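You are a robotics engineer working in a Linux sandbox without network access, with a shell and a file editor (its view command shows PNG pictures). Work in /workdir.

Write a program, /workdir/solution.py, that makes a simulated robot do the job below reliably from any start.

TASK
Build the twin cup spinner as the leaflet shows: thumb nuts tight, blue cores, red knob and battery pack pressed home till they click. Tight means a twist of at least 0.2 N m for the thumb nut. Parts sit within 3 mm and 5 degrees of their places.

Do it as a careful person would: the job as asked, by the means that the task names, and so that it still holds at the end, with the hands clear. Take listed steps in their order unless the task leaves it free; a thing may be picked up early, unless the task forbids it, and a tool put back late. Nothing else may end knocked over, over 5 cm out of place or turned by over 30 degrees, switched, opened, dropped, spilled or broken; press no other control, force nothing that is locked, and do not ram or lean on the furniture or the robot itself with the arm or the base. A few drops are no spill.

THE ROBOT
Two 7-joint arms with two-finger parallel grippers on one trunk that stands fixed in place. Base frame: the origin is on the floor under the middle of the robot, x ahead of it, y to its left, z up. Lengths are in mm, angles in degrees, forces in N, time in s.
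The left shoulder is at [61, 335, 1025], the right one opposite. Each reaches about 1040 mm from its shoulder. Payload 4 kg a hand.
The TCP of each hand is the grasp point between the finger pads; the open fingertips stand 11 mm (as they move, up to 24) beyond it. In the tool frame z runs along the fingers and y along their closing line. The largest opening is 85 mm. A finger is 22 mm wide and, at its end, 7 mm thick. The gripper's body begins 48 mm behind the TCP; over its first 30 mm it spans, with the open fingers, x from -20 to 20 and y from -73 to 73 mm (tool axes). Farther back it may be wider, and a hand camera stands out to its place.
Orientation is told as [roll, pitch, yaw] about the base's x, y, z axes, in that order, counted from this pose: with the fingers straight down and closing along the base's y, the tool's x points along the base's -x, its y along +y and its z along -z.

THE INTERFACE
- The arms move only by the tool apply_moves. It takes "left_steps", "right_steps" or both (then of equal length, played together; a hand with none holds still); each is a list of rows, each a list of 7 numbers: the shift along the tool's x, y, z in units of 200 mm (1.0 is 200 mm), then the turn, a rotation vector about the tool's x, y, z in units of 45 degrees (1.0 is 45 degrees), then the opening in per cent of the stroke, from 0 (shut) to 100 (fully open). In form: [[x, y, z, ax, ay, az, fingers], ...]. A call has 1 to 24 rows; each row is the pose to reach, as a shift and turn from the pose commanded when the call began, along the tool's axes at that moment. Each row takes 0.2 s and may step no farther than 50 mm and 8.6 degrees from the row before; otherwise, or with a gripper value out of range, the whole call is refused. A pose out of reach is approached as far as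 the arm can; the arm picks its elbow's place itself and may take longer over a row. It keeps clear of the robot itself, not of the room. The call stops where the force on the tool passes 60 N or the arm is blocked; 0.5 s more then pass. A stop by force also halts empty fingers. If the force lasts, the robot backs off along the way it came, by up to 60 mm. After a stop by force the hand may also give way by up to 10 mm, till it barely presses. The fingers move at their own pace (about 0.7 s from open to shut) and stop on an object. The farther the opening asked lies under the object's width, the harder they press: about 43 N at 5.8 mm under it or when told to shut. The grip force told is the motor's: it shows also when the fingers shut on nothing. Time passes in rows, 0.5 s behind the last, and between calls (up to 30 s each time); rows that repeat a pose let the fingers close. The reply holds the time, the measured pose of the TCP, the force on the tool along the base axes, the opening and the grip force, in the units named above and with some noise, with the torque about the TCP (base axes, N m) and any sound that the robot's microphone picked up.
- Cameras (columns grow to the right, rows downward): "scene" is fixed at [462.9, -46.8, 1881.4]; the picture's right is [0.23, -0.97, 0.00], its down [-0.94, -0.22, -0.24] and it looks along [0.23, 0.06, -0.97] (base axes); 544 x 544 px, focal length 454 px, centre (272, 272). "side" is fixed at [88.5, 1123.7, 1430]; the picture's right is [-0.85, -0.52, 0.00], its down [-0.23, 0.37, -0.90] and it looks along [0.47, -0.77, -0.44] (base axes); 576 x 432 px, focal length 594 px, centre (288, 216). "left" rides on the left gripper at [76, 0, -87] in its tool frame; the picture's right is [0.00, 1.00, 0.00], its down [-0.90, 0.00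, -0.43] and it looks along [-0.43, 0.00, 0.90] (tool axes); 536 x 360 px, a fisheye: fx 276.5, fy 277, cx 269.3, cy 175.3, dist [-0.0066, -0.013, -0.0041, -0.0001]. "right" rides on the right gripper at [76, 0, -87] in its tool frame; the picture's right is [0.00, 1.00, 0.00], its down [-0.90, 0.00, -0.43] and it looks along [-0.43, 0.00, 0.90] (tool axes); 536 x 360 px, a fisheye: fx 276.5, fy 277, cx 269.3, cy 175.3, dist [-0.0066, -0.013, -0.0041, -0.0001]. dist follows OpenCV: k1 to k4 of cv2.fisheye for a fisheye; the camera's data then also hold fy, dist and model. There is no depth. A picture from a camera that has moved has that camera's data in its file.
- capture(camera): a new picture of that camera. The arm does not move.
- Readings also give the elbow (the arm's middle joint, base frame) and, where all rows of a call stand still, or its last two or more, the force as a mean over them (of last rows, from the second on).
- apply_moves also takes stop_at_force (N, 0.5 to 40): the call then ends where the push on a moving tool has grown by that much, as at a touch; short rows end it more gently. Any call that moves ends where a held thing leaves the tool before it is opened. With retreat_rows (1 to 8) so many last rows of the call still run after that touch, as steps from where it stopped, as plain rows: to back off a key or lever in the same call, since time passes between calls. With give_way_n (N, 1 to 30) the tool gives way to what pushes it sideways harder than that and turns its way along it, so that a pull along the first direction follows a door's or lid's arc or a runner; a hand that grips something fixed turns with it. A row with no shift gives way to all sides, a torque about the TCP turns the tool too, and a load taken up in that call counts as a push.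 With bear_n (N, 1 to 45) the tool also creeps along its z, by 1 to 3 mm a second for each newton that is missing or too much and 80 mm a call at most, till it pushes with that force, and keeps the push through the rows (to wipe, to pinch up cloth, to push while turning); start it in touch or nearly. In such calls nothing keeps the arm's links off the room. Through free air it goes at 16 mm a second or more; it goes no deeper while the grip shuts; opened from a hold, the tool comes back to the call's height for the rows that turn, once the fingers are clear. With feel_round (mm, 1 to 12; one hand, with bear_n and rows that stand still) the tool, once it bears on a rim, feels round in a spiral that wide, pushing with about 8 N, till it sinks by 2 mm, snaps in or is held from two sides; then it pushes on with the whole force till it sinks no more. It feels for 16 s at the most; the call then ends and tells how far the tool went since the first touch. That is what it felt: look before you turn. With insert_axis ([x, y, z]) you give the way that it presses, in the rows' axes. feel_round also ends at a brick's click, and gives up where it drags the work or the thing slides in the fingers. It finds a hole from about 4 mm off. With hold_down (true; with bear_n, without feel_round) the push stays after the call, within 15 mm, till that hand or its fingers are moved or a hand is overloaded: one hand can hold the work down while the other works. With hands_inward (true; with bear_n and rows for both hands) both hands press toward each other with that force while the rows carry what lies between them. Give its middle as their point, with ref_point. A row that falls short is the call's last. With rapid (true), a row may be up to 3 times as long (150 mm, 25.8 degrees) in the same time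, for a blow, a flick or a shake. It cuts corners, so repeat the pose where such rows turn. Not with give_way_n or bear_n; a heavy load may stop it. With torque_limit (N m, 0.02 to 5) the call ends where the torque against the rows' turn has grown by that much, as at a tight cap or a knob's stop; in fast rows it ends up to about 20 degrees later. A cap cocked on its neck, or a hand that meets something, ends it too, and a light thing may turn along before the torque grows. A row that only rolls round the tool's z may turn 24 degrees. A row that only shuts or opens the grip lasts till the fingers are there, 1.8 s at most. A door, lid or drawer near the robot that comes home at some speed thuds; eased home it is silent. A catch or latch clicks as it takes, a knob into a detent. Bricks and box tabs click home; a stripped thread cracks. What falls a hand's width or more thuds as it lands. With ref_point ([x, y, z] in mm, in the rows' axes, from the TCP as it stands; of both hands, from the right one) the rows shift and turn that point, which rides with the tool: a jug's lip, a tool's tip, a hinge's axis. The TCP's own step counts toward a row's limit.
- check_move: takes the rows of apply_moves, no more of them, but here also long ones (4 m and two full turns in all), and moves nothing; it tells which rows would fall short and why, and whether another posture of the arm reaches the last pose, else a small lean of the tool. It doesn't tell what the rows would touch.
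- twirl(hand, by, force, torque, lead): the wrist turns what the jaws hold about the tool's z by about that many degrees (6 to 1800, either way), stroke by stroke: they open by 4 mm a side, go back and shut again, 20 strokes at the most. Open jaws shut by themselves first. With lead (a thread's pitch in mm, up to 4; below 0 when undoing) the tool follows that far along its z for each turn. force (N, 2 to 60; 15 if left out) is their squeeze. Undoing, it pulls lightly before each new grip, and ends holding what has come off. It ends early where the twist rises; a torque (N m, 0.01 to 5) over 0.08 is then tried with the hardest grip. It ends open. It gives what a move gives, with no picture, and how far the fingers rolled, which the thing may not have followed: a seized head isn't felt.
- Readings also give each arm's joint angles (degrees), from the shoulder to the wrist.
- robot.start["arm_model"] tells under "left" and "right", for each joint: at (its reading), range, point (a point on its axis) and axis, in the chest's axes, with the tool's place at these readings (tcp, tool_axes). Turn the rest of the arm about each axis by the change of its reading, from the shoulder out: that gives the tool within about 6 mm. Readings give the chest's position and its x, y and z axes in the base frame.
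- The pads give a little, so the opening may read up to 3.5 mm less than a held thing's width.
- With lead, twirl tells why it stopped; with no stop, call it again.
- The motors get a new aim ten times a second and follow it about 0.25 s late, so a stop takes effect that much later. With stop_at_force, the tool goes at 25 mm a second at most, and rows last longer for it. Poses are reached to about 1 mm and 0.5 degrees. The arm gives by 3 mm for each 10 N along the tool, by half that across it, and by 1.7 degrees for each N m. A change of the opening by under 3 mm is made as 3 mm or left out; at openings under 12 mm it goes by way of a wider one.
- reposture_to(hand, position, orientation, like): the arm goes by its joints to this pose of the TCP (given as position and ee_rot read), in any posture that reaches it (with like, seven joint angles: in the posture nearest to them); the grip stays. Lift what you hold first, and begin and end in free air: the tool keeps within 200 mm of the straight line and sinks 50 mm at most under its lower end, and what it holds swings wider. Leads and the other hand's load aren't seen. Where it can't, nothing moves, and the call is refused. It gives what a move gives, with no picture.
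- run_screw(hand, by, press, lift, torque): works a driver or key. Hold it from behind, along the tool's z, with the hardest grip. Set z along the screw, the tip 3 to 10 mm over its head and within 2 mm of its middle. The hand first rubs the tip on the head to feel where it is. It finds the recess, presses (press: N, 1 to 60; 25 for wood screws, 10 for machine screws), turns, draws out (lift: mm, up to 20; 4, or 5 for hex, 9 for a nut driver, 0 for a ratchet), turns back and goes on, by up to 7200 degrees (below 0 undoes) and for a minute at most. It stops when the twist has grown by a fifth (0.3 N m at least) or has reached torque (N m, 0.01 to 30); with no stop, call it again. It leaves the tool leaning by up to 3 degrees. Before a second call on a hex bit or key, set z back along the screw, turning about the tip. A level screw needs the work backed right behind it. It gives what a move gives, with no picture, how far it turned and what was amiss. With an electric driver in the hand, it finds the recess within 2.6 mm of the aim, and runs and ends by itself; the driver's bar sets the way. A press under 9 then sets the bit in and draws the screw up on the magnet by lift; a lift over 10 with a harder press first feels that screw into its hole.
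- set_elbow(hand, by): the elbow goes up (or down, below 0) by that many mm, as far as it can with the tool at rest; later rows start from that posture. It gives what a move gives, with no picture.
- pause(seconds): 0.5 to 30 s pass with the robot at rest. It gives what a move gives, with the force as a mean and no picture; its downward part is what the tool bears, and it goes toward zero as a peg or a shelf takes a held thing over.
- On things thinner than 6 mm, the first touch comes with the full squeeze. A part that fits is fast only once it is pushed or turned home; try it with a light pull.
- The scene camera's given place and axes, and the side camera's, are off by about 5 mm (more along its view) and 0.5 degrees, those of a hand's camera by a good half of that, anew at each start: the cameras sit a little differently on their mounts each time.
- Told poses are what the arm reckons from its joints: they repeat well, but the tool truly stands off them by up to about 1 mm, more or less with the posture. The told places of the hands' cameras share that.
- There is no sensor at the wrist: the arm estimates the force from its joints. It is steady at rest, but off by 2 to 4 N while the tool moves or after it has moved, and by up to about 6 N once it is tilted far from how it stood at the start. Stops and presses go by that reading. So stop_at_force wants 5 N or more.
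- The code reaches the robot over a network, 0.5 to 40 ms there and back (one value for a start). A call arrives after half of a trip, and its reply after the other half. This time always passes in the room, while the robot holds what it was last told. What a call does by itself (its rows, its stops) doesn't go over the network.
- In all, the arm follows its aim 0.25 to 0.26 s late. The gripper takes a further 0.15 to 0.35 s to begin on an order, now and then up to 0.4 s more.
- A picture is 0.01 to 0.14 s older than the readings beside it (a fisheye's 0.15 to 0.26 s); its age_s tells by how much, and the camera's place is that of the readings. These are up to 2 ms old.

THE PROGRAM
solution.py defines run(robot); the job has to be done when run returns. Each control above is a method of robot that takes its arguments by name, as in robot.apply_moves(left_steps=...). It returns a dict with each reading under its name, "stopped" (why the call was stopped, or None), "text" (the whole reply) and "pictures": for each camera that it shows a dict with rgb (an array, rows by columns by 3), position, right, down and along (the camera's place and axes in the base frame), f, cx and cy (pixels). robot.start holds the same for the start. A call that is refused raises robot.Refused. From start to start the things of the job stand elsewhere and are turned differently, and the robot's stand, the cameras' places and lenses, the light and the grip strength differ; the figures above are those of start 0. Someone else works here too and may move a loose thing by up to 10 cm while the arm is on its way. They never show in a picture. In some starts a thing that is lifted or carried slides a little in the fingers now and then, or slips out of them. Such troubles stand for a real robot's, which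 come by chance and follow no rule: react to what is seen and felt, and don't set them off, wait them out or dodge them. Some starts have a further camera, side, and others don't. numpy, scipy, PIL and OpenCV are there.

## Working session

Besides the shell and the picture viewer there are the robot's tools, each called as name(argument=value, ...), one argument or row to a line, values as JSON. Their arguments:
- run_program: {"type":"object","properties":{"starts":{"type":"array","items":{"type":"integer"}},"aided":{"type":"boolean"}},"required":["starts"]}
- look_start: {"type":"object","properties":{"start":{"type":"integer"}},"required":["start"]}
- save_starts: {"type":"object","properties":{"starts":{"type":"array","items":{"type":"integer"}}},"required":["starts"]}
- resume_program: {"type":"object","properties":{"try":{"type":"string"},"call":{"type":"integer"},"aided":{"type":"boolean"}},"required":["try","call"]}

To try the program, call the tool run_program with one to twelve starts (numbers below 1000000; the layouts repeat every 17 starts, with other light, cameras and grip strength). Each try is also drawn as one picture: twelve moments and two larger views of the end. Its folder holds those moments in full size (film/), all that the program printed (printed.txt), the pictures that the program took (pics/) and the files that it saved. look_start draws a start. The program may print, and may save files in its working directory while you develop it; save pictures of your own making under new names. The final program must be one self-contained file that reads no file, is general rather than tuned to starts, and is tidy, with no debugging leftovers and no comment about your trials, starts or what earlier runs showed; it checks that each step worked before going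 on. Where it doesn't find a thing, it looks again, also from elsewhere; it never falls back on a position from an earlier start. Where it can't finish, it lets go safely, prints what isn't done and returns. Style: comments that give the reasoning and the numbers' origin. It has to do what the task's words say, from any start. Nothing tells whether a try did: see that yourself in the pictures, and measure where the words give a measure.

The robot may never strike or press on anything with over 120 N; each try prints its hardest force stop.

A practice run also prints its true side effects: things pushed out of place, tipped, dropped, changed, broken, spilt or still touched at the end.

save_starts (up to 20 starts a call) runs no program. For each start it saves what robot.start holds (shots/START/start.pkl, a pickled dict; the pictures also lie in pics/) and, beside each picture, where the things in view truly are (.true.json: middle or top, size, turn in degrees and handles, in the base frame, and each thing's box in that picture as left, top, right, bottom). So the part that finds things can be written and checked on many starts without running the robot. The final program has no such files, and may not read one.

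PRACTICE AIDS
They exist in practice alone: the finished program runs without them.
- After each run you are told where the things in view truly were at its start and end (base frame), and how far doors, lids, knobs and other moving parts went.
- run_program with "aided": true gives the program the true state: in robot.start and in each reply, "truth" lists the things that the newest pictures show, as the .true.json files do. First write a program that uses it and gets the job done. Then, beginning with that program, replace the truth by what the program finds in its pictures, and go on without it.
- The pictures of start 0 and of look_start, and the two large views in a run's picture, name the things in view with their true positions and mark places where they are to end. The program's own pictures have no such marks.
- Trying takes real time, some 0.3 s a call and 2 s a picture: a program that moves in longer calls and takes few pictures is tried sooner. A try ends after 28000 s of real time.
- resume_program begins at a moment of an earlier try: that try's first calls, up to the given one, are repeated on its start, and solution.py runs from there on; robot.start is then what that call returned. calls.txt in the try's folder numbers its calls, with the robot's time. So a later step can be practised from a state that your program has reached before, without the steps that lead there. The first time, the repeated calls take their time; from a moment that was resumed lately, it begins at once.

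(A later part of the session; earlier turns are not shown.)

```bash
cd /workdir && cat src/j_fetching.py src/k_fitting.py
```

```text
# ---------------------------------------------------------------- getting a part into a grip that serves

def plan_fitting(bench, seat, part, others):
    way = seat.direction(bench)
    # A part that goes on sideways hides its seat unless the camera is ahead of it; the motor's pinion hides its foot.
    camera_side = bench.base[:3, 0] if seat.kind == "motor" else way * [1, 1, 0]
    return plan_carry(part, twins(seat.kind, seat.frame(bench)), seat.arms(bench), others, bench.ceiling(),
                      -way * (seat.entry + HOVER), 30, 2 * camera_side)


def free_spots(bench, part, rest, room, toward, on_plate):
    """Places where the part can stand flat with room all round, nearest to toward first; each a list of poses."""
    boards = [body for body in bench.known if body.kind in ("tray", "plate")]
    taken = [body.skin for body in bench.others(part, *boards) if body.kind not in ("table", "wall")]
    tree = cKDTree(np.vstack(taken + [bench.clutter])[:, :2])
    front = bench.scenery[0].place[0]
    grid = np.stack(np.meshgrid(spread(front + 40, 840, 12), spread(-540, 540, 12), [0]), -1).reshape(-1, 3)
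    grid[:, 2] = ground(grid, boards)
    grid = grid[on_plate | (grid[:, 2] < TABLE_TOP + 12)]
    grid = grid[np.argsort(np.linalg.norm((grid - toward)[:, :2], axis=1))]
    models, fits = [], []
    for yaw in range(0, 360, 30):
        model = part.at(pose(axes=turn(Z * yaw) @ rest))
        model.frame = shifted(model.frame, -model.centre * [1, 1, 0] - lowest(model) * Z)
        outline = np.unique(np.rint(model.skin[:, :2] / 12), axis=0) * 12
        feet = (grid[:, None] + np.pad(outline + 6 * unit(outline), [(0, 0), (0, 1)])).reshape(-1, 3)
        good = (ground(feet, boards) == feet[:, 2]) & (feet[:, 0] > front + 15)
        good[good] = tree.query(feet[good, :2], distance_upper_bound=room)[0] > room
        models.append(model)
        fits.append(good.reshape(len(grid), -1).all(1))
    fits, offered = np.array(fits).T, []
    for place, fit_at in zip(grid[fits.any(1)], fits[fits.any(1)]):
        if all(length(place - other) > 35 for other in offered):
            offered.append(place)
            yield [shifted(model.frame, place) for model, good in zip(models, fit_at) if good]


def resting_places(bench, part, rest, room, toward, on_plate):
    """Like free_spots; but a part that would roll away goes into an empty cradle."""
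    if rest is UPRIGHT and ROUND.get(part.kind) == 0:
        for cradle in bench.scenery:
            if cradle.shape is CRADLES[part.kind] and all(cradle.gap(other.skin) > 3 for other in bench.loose if other is not part):
                yield twins(part.kind, cradle.frame)
    else:
        yield from itertools.islice(free_spots(bench, part, rest, room, toward, on_plate), 25)


def plan_regrip(bench, seat, part):
    """A way to stand the part upright where a hand can take it anew for its seat, or else to turn it partway."""
    others, toward, options = bench.others(part), seat.frame(bench)[:3, 3], []
    for goals in resting_places(bench, part, UPRIGHT, 22, toward, True):
        second = plan_fitting(bench, seat, part.at(goals[0]), others)
        first = second and plan_carry(part, goals, bench.arms, others, bench.ceiling(), 20 * Z)
        if first:
            options.append((first.cost + second.cost, first))
        if len(options) == 4:
            break
    if options:
        return min(options, key=lambda option: option[0])[1]
    for rest in LOOKS[part.kind].rests[1:]:
        if angle_between(rest[2], part.frame[2, :3]) > 45 and rest[2, 2] > -0.5:
            for goals in itertools.islice(resting_places(bench, part, rest, 45, part.place, False), 4):
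                first = plan_carry(part, goals, bench.arms, others, bench.ceiling(), 20 * Z)
                if first:
                    return first
    return None


def plan_clearing(bench, part, can_do):
    """A neighbour that keeps the hand from doing something with the part, and a plan to set it aside."""
    for other in sorted(bench.loose, key=lambda body: body.gap(part.skin, 90)):
        if other is not part and other.gap(part.skin, 90) < 90 and can_do(bench.others(part, other)):
            for goals in resting_places(bench, other, UPRIGHT, 65, other.place, False):
                goals = [goal for goal in goals if other.at(goal).gap(part.skin, 90) >= 90]
                plan = goals and plan_carry(other, goals, bench.arms, bench.others(other), bench.ceiling(), 20 * Z)
                if plan:
                    return other, plan
    return None


def next_carry(bench, seat):
    """The next part to take, the plan for it, and whether that ends in the seat."""
    parts = [part for part in bench.loose if part.kind == seat.kind]
    direct = [(part, plan_fitting(bench, seat, part, bench.others(part)), True) for part in parts]
    if any(plan for _, plan, _ in direct):
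        return min((option for option in direct if option[1]), key=lambda option: option[1].cost)

    def can_lift(part, others):
        return plan_carry(part, [shifted(part.frame, 5 * Z)], bench.arms, others, bench.ceiling())

    for part in parts:
        plan = can_lift(part, bench.others(part)) and plan_regrip(bench, seat, part)
        if plan:
            return part, plan, False
    for part in parts:
        clearing = (plan_clearing(bench, part, lambda others: plan_fitting(bench, seat, part, others))
                    or plan_clearing(bench, part, lambda others: can_lift(part, others)))
        if clearing:
            return *clearing, False
    raise Trouble(f"no grip on the {seat.kind} serves" if parts else f"no {seat.kind} is to be seen")


def fetch(bench, seat):
    """Takes up a part for the seat in a grip that serves to fit it."""
    for _ in range(8):
        part, plan, final = next_carry(bench, seat)
        if bench.take(part, plan, bench.review):
            bench.lift(plan.arm)
            if final:
                return plan
            bench.set_down(plan.arm, plan.goal, plan.release_opening)
    raise Trouble(f"the {seat.kind} could not be taken")


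# ---------------------------------------------------------------- fitting one part

def sight(bench, arm, seat):
    """Looks at the held part and its seat, and tells how far it has yet to go."""
    view = arm.look()
    bench.sight_work(view, seat.plays(bench))
    bench.sight_load(arm, view)
    if seat.engages(bench, arm.load):
        # One picture leaves a part's distance in doubt, but an engaged part can only be on the seat's line.
        measure(bench, seat, arm.load, [view])
        arm.note_load(arm.load.frame)
    return seat.left_to_go(bench, arm.load)


def measure(bench, seat, part, views):
    """Fits a part that should be in line with its seat to the views, and tells how far short of it the part is."""
    part.frame = seat.in_line(bench, part, seat.left_to_go(bench, part))
    along, pairs, others = np.abs(seat.way), [(view, part) for view in views], bench.others(part)
    spans = 6 * along + seat.slack
    freedom = Freedom([*(0.5 + 0.7 * spans), 0.5, 0.5, 0.7], [part], [pose(part.centre, bench.base[:3, :3])])
    search(pairs, freedom, [*spans, 0, 0, 0], others)
    fit(pairs, [freedom], others)
    if not any(shows(view, part, others) for view in views):
        raise Trouble(f"the {seat.kind} is not seen in its place")
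    return seat.left_to_go(bench, part)


def look_down(bench, arm, seat):
    """A view of the seat from over it, with the fingers out of the way."""
    arm.opening = WIDEST
    arm.move(bench.raised(arm, arm.frame), pace=25, rest=2)
    view = arm.look()
    bench.sight_work(view, seat.plays(bench))
    return view


def line_up(bench, arm, seat):
    """Brings the load to just before its seat, by what the hand's camera shows of both.

    Each step goes the way that the part will, so that the joints' friction lags alike and drops out.
    """
    for back in (HOVER, HOVER / 2):
        arm.move(seat.tool(bench, arm, seat.entry + back), pace=BRISK, rest=1)
        sight(bench, arm, seat)
    arm.move(seat.tool(bench, arm, seat.entry + 3), pace=3)


def slide_home(bench, arm, seat):
    """Feeds the load along its way till it is home or held up; slowly where it engages and where it lands."""
    # The rows reach far enough past the seat for the touch to end them; sideways the arm gives 1 mm a newton.
    backs, end = [seat.left_to_go(bench, arm.load)], seat.short - (5 if seat.way[2] else 16)
    while backs[-1] > end:
        slow = backs[-1] > seat.entry - 3 or backs[-1] < seat.short + 6
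        backs.append(backs[-1] - (1.5 if slow else 5))
    start = arm.frame if seat.engages(bench, arm.load) else seat.tool(bench, arm, backs[0])
    arm.feel([shifted(start, (backs[0] - back) * seat.direction(bench)) for back in backs[1:]], 8)
    return sight(bench, arm, seat)


def feel_for_seat(bench, arm, seat):
    """Rubs the load round on the rim that holds it up, till it drops in."""
    axis = arm.frame[:3, :3].T @ seat.direction(bench)
    play({arm: [arm.frame]}, bear_n=9, feel_round=3, insert_axis=axis.tolist())
    return sight(bench, arm, seat)


def withdraw(bench, arm, seat):
    """Draws the load straight back from its seat."""
    back = seat.entry + HOVER + 3 - seat.left_to_go(bench, arm.load)
    arm.feel(arm.way(shifted(arm.frame, -max(back, 1) * seat.direction(bench)), pace=5), 12)


def insert(bench, arm, seat):
    """Gets the load as far into its seat as it slides; if feeling round won't do, it is drawn back and lined up anew."""
    for _ in range(3):
        if not seat.engages(bench, arm.load):
            line_up(bench, arm, seat)
        left = slide_home(bench, arm, seat)
        if left > seat.short + 2.3:
            feel_for_seat(bench, arm, seat)
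            left = slide_home(bench, arm, seat)
        if left < seat.short + 2.3:
            return
        withdraw(bench, arm, seat)
    raise Trouble(f"the {seat.kind} is held up {left:.1f} mm short")


def take_in_place(bench, seat):
    """Takes hold of a seat's part where it sits."""
    def locate(part, views):
        bench.sight_work(views[-1], seat.plays(bench))
        measure(bench, seat, part, views[-1:])

    for _ in range(2):
        plan = plan_carry(seat.part, [seat.part.frame], seat.arms(bench), bench.others(seat.part), bench.ceiling())
        if plan and bench.take(seat.part, plan, locate):
            return plan
    raise Trouble(f"the fingers can't get at the {seat.kind}")


def press_home(bench, seat, hands, **how):
    """Pushes harder by steps till the catch clicks, and eases off again. Push fits take 30 N at the most."""
    for force in (22, 33, 42):
        play({hand: [hand.frame] * 8 for hand in hands}, bear_n=force, **how)
        seat.clicked |= any(hand.heard_click for hand in hands)
        if seat.clicked:
            break
    play({hand: [hand.frame] * 8 for hand in hands}, bear_n=3, **how)
    if not seat.clicked:
        raise Trouble(f"the {seat.kind} did not click")


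def press_core(bench, seat):
    """A core goes on sideways, which would push the base away; so the right hand pushes back at the arbor's far end.

    Its open fingers stand astride the gear's hub and bear on the disc, which also puts the gear against its collar.
    """
    gear_seat, left, right = seat.host.riders[0], bench.left, bench.right

    def astride():
        # The tips lead by 5 degrees, so that they touch first, near the axis; they start 3 mm off the disc.
        axes = tool_axes(bearing(bench.base[:3, 0]), 5 * bench.base[:3, 1])
        return backed(pose(carry(gear_seat.part.frame, 24 * X) - 4 * Z, axes), tip_reach(right.opening))

    right.opening, right.heard_click = 34, False
    bench.travel(right, backed(astride(), STANDOFF))
    right.move(backed(astride(), STANDOFF), pace=BRISK, rest=1)
    view = right.look()
    bench.sight_work(view, seat.plays(bench))
    measure(bench, gear_seat, gear_seat.part, [view])
    bench.close_in(right, astride())
    middle = carry(inverse(right.frame), (left.place + right.place) / 2)
    press_home(bench, seat, bench.arms, hands_inward=True, ref_point=middle.tolist())
    right.move(right.frame @ pose(7 * X), pace=3)
    right.move(backed(right.frame, STANDOFF), pace=10)
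    view = right.look()
    bench.sight_work(view, seat.plays(bench))
    measure(bench, gear_seat, gear_seat.part, [view])
    bench.rise(right)
    # The arbor is left in the middle of its end play, for the sake of all three parts' places.
    for _ in range(3):
        sight(bench, left, seat)
        off = (seat.host.frame(bench)[:3, 3] - seat.host.part.place) @ seat.direction(bench)
        if abs(off) < 0.8:
            break
        left.move(shifted(left.frame, off * seat.direction(bench)), pace=1)


def fit_part(bench, seat):
    """Fits a part from the table, or finishes with one that was left partway in."""
    if seat.part:
        plan = take_in_place(bench, seat)
        bench.loose.append(seat.part)
        seat.detach(bench)
    else:
        plan, seat.clicked = fetch(bench, seat), False
        bench.travel(plan.arm, shifted(plan.goal, -(seat.entry + HOVER) * seat.direction(bench)) @ plan.grip)
    arm, part = plan.arm, plan.arm.load
    arm.heard_click = False
    insert(bench, arm, seat)
    if seat.kind == "core":
        press_core(bench, seat)
    elif seat.clicks:
        press_home(bench, seat, [arm], insert_axis=(arm.frame[:3, :3].T @ seat.direction(bench)).tolist())
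    seat.attach(bench, part)
    bench.let_go(arm, plan.release_opening)
    measure(bench, seat, part, [look_down(bench, arm, seat)])
    if not seat.is_home(bench, seat.short if seat.kind == "nut" else 0):
        raise Trouble(f"the {seat.kind} does not sit in its place")
    seat.done = seat.kind != "nut"


# ---------------------------------------------------------------- the thumb nuts

PITCH = 1.0  # A nut is seen to sink by this for each turn.
STROKE = 280.0  # The wrist rolls 175 degrees to each side; its last 35 are left unused.
TWIST = 0.35  # N m; 0.2 are asked for, and the wrist's reading is good to about 0.1.


def spin_down(arm, width, strokes):
    """Runs a nut down its stud in long, quick strokes. The grip is light, so the pads slip once the nut is seated."""
    rolls = [pose(yaw=angle) for angle in spread(0, STROKE, 23.5)]
    for _ in range(strokes):
        # The hand first sinks by a little more than the nut will, which keeps the nut on the start of its thread.
        arm.opening = width - 3
        drive({arm: [arm.frame] + [arm.frame @ pose(1.5 * Z) @ roll for roll in rolls]})
        arm.opening = width + 9
        rise = pose((PITCH * STROKE / 360 - 1.5) * Z)
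        drive({arm: [arm.frame] + [arm.frame @ rise @ inverse(roll) for roll in rolls]})


def tighten(bench, seat):
    """Turns the nut down till the wrist feels the twist, and looks whether it then sits on the bar."""
    nut = seat.part
    (centre, _, width, past, _), = PINCHES["nut"]

    def upright(arm, roll=0.0):
        place = carry(nut.frame, centre) + Z * (tip_reach(width) - past)
        return pose(place, tool_axes(bearing(place - arm.shoulder) + roll))

    arm = min(bench.arms, key=lambda arm: arm.effort(upright(arm), 5))
    for _ in range(3):
        arm.opening = width + 14
        bench.travel(arm, backed(upright(arm, STROKE / 2), STANDOFF))
        arm.move(backed(upright(arm, STROKE / 2), STANDOFF / 2), pace=BRISK, rest=1)
        view = arm.look()
        bench.sight_work(view)
        left = measure(bench, seat, nut, [view])
        bench.close_in(arm, upright(arm, STROKE / 2))
        strokes = max(int(left / PITCH * 360 / STROKE), 0)
        spin_down(arm, width, strokes)
        nut.frame = shifted(nut.frame, -Z * PITCH * strokes * STROKE / 360)
        stopped = arm.read(bench.robot.twirl(hand=arm.name, by=600, lead=PITCH, torque=TWIST))["stopped"]
        bench.let_go(arm, width + 14)
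        nut.frame = seat.frame(bench)
        if measure(bench, seat, nut, [look_down(bench, arm, seat)]) < 1.6 and "torque asked" in (stopped or ""):
            seat.done = True
            return
    raise Trouble("a nut won't come tight")
```

```bash
cd /workdir && cat dev/harness.py dev/job.py && cat sv.py
```

```text
import pickle,time,os,traceback
np.set_printoptions(precision=2,suppress=True,linewidth=220)
LOG=[None]
def log(*a):
    if LOG[0] is None: LOG[0]=open('log.txt','w')
    print(*a,file=LOG[0],flush=True)
class Spy:
    def __init__(s,r): s.r=r;s.start=r.start;s.Refused=r.Refused;s.n=0;s.t=0;s.t0=time.time()
    def __getattr__(s,name):
        def call(**k):
            try: o=getattr(s.r,name)(**k)
            except s.Refused as e: log('REFUSED',name,e);raise
            s.n+=1;s.t=o.get('time',s.t)
            if name=='capture': return o
            hs=[h for h in ('left','right') if h+'_steps' in k or k.get('hand')==h]
            opt={a:b for a,b in k.items() if not a.endswith('_steps')}
            for h in hs:
                if h+'_position' in o: log(f'  #{s.n} t{s.t:.0f} {name if name!="apply_moves" else len(k[h+"_steps"])} {h[0]}',opt or '',*o[h+'_position'],'|',*o[h+'_ee_rot'],'F',*o[h+'_wrist_force'],'w',o[h+'_gripper_width'],(o['stopped'] or '').replace("the commanded pose now lies on the row's line, as far along as the tool got",'').replace('the force on the tool changed by as much as was asked','FORCE'))
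            extra=[l for l in o['text'].split('\n') if l and l.split(':')[0] not in o or l.startswith('sound')]
            extra+=[f'{a}: {b}' for a,b in o.items() if a not in s.start and a not in ('pictures',)]
            extra=[e for e in extra if 'joints allow' not in e and 'mean force' not in e and e!=o.get('stopped')]
            if extra: log('     >>',extra)
            return o
        return call
NV=[0]
_look=Arm.look
def look(s):
    pic=s.robot.capture(camera=s.name)['pictures'][s.name];NV[0]+=1
    v=View(pic,s.mount,s.hand(),s.cast);v.n=NV[0]
    J=globals().get('JOB')
    pickle.dump((pic,s.frame[:3,3],s.frame[:3,:3],s.width,dict(arm=s.name,mount=s.mount,cast=s.cast,known=[(b.kind,b.frame) for b in J.known] if J else [])),open('v%03d.pkl'%NV[0],'wb'))
    log('  view',NV[0],s.name)
    return v
Arm.look=look
_look2=Arm.look
def look2(s):
    v=_look2(s);v.path=os.path.abspath('v%03d.pkl'%NV[0]);return v
Arm.look=look2
def pf(f): return '%s y%.1f t%.1f'%(f[:3,3],bearing(f[:3,0]),angle_between(f[:3,2],Z))
def save_state(b,tag):
    def body(x): return (x.kind,x.frame,[k for k,c in CRADLES.items() if c is x.shape] or (x.low,x.high),[(v.path,v.frame,v.cast) for v in x.views])
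    st=dict(n=b.robot.n,clutter=b.clutter,seats=[b.work.index(s.part) if s.part in b.work else None for s in globals().get('SEATS',[])],scenery=[body(x) for x in b.scenery],work=[body(x) for x in b.work],loose=[body(x) for x in b.loose],arms=[(a.mount,a.cast,a.opening) for a in b.arms])
    pickle.dump(st,open(f'state_{tag}.pkl','wb'));log(f'=== STATE {tag} call {b.robot.n} t {b.robot.t:.0f} real {time.time()-b.robot.t0:.0f}')
def load_state(b,path):
    st=pickle.load(open(path,'rb'));cache={}
    def view(p,f,c):
        if p not in cache:
            pic,pp,R,w,_=pickle.load(open(p,'rb'));v=View(pic,hand=Body('hand',hand_shape(round(w)),pose(pp,R)),cast=c);v.frame=f;v.path=p;cache[p]=v
        return cache[p]
    def body(k,f,sh,vs):
        x=Body(k,SHAPES[k] if k in SHAPES else CRADLES[sh[0]] if k=='cradle' else blocks(sh),f);x.views=[view(*v) for v in vs];return x
    b.scenery,b.work,b.loose=([body(*x) for x in st[k]] for k in ('scenery','work','loose'));b.calibrated=True
    for a,(m,c,o) in zip(b.arms,st['arms']): a.mount,a.cast,a.opening=m,c,o
    b.robot.n=st['n'];b.clutter=st.get('clutter',b.clutter)
    for s,i in zip(globals().get('SEATS',[]),st.get('seats',[])): s.part=None if i is None else b.work[i];s.done=i is not None
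def wrap(cls,name,before=None,after=None):
    f=getattr(cls,name) if cls else globals()[name]
    def g(*a,**k):
        pre=before(*a,**k) if before else None;t=time.process_time()
        try: r=f(*a,**k)
        except Trouble as e: log('TROUBLE in',name,e);raise
        if after: after(pre,r,time.process_time()-t,*a,**k)
        return r
    if cls: setattr(cls,name,g)
    else: globals()[name]=g
def dif(a,b): d=inverse(a)@b;return '%s %s'%(d[:3,3],turn_vector(d))
def sup(bs,v,b):
    h=np.concatenate([edge_hits(x,[v],b.known) for x in bs]);return '%.2f/%d'%(h.sum()/(len(h)+8),len(h))
wrap(Bench,'review',lambda b,p,v:p.frame,lambda pre,r,t,b,p,v:log('review',p.kind,pf(p.frame),'moved',dif(pre,p.frame),sup([p],v[-1],b),'%.1fs'%t))
wrap(Bench,'sight_work',lambda b,v,*a:b.base,lambda pre,r,t,b,v,*a:log('work',pf(b.base),'moved',dif(pre,b.base),sup(b.work,v,b),'%.1fs'%t))
wrap(Bench,'sight_load',lambda b,a,v:a.load_pose,lambda pre,r,t,b,a,v:log('load',a.load.kind,'moved (tool axes)',a.load_pose[:3,3]-pre[:3,3],turn_vector(a.load_pose@inverse(pre)),sup([a.load],v,b),'%.1fs'%t))
wrap(Bench,'find_loose',None,lambda pre,r,t,b,*a,**k:log('survey %.0fs base'%t,pf(b.base),*['\n   %s %s'%(p.kind,pf(p.frame)) for p in b.loose]))
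def show_plan(pre,p,t,part,*a,**k):
    if p is None: log('plan',part.kind,'NONE %.1fs'%t);return
    f=lambda g:'lean %.0f roll %.0f far %.0f'%(length(lean_and_roll(g)[0]),lean_and_roll(g)[1],p.arm.posture(g)[0])
    log('plan',part.kind,p.arm.name,'cost %.1f w %.1f open %.0f/%.0f'%(p.cost,p.width,p.take_opening,p.release_opening),'at',carry(p.grip,Z*tip_reach(p.width)),'|',f(part.frame@p.grip),'|',f(p.goal@p.grip),'%.1fs'%t)
wrap(None,'plan_carry',None,show_plan)
wrap(None,'base_path',None,lambda pre,r,t,b,g:log('base path',len(r),'lift',max(f[2,3] for f in r)-756.3,'to',pf(r[-1]),'%.1fs'%t))
wrap(None,'plan_base_grips',None,lambda pre,r,t,b,path:log('base grips',r and [(a.name,g[:3,3],[(round(length(lean_and_roll(e@g)[0])),round(lean_and_roll(e@g)[1]),round(float(a.posture(e@g)[0]))) for e in (path[0],path[-1])]) for a,(g,w) in r.items()],'%.1fs'%t))
ALL=[k for k,l in LOOKS.items() for _ in range(l.count)]

wrap(None,'measure',None,lambda pre,r,t,b,s,p,v:log('measure',s.kind,'left %.2f'%r,dif(s.in_line(b,p,r),p.frame),sup([p],v[-1],b)))
wrap(None,'sight',None,lambda pre,r,t,b,a,s:log('sight',s.kind,'left %.2f'%r,dif(s.in_line(b,a.load,r),a.load.frame),*(['host',dif(s.host.in_line(b,s.host.part),s.host.part.frame)] if s.host else [])))

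def _harder(pre,r,t,b,s,hands,**how):
    if 'harder' in ARGS:
        play({h:[h.frame]*8 for h in hands},bear_n=42,**how);play({h:[h.frame]*8 for h in hands},bear_n=3,**how)
wrap(None,'press_home',None,_harder)
# args: state path or -, then options
_run,_Bench,_leaflet=run,Bench,leaflet
def run(robot):
    global JOB,SEATS,Bench,leaflet
    spy=Spy(robot);b=JOB=_Bench(spy);SEATS=_leaflet();Bench=lambda r:b;leaflet=lambda:SEATS
    def done(pre,r,t,b,s):
        if s.done: save_state(b,str(SEATS.index(s)))
    for f in ('fit_part','tighten'): wrap(None,f,lambda b,s:log('--- seat',SEATS.index(s),s.kind),done)
    wrap(None,'bring_base',None,lambda *a:save_state(b,'base'))
    wrap(None,'take_stock',lambda *a:log('--- stock'),lambda *a:save_state(b,'stock%d'%spy.n))
    wrap(None,'free_hands',lambda *a:log('--- SETBACK',traceback.format_exc()))
    try:
        if ARGS[0]!='-':
            load_state(b,'/workdir/runs/'+ARGS[0])
            if 'stock' not in ARGS:
                b.take_posture=lambda:b.__dict__.pop('take_posture');ts=take_stock
                globals()['take_stock']=lambda *a:globals().update(take_stock=ts)
        _run(spy)
    except Exception: log(traceback.format_exc());print(traceback.format_exc())
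# show saved views with the model drawn: sv.py rundir n1 n2 .. [-s scale] [-b x0,y0,x1,y1] [-n]
from off import *
import sys
a=sys.argv[1:];s=2;box=None;plain=False;cols=2
if '-s' in a: i=a.index('-s');s=float(a[i+1]);del a[i:i+2]
if '-c' in a: i=a.index('-c');cols=int(a[i+1]);del a[i:i+2]
if '-b' in a: i=a.index('-b');box=list(map(int,a[i+1].split(',')));del a[i:i+2]
if '-n' in a: a.remove('-n');plain=True
def view(d,n):
    pic,p,R,w,m=pickle.load(open(glob.glob(f'/workdir/runs/{d}*/v{int(n):03d}.pkl')[0],'rb'))
    v=View(pic,m['mount'],Body('hand',hand_shape(round(w)),pose(p,R)),m['cast']);v.raw=pic['rgb']
    return v,[Body(k,SHAPES[k],f) for k,f in m['known'] if k in SHAPES]
if __name__=='__main__':
    ims=[]
    for n in a[1:]:
        v,B=view(a[0],n);ims.append(draw(v,[] if plain else B,None,s,box))
    tile(ims,min(cols,len(ims)))
```

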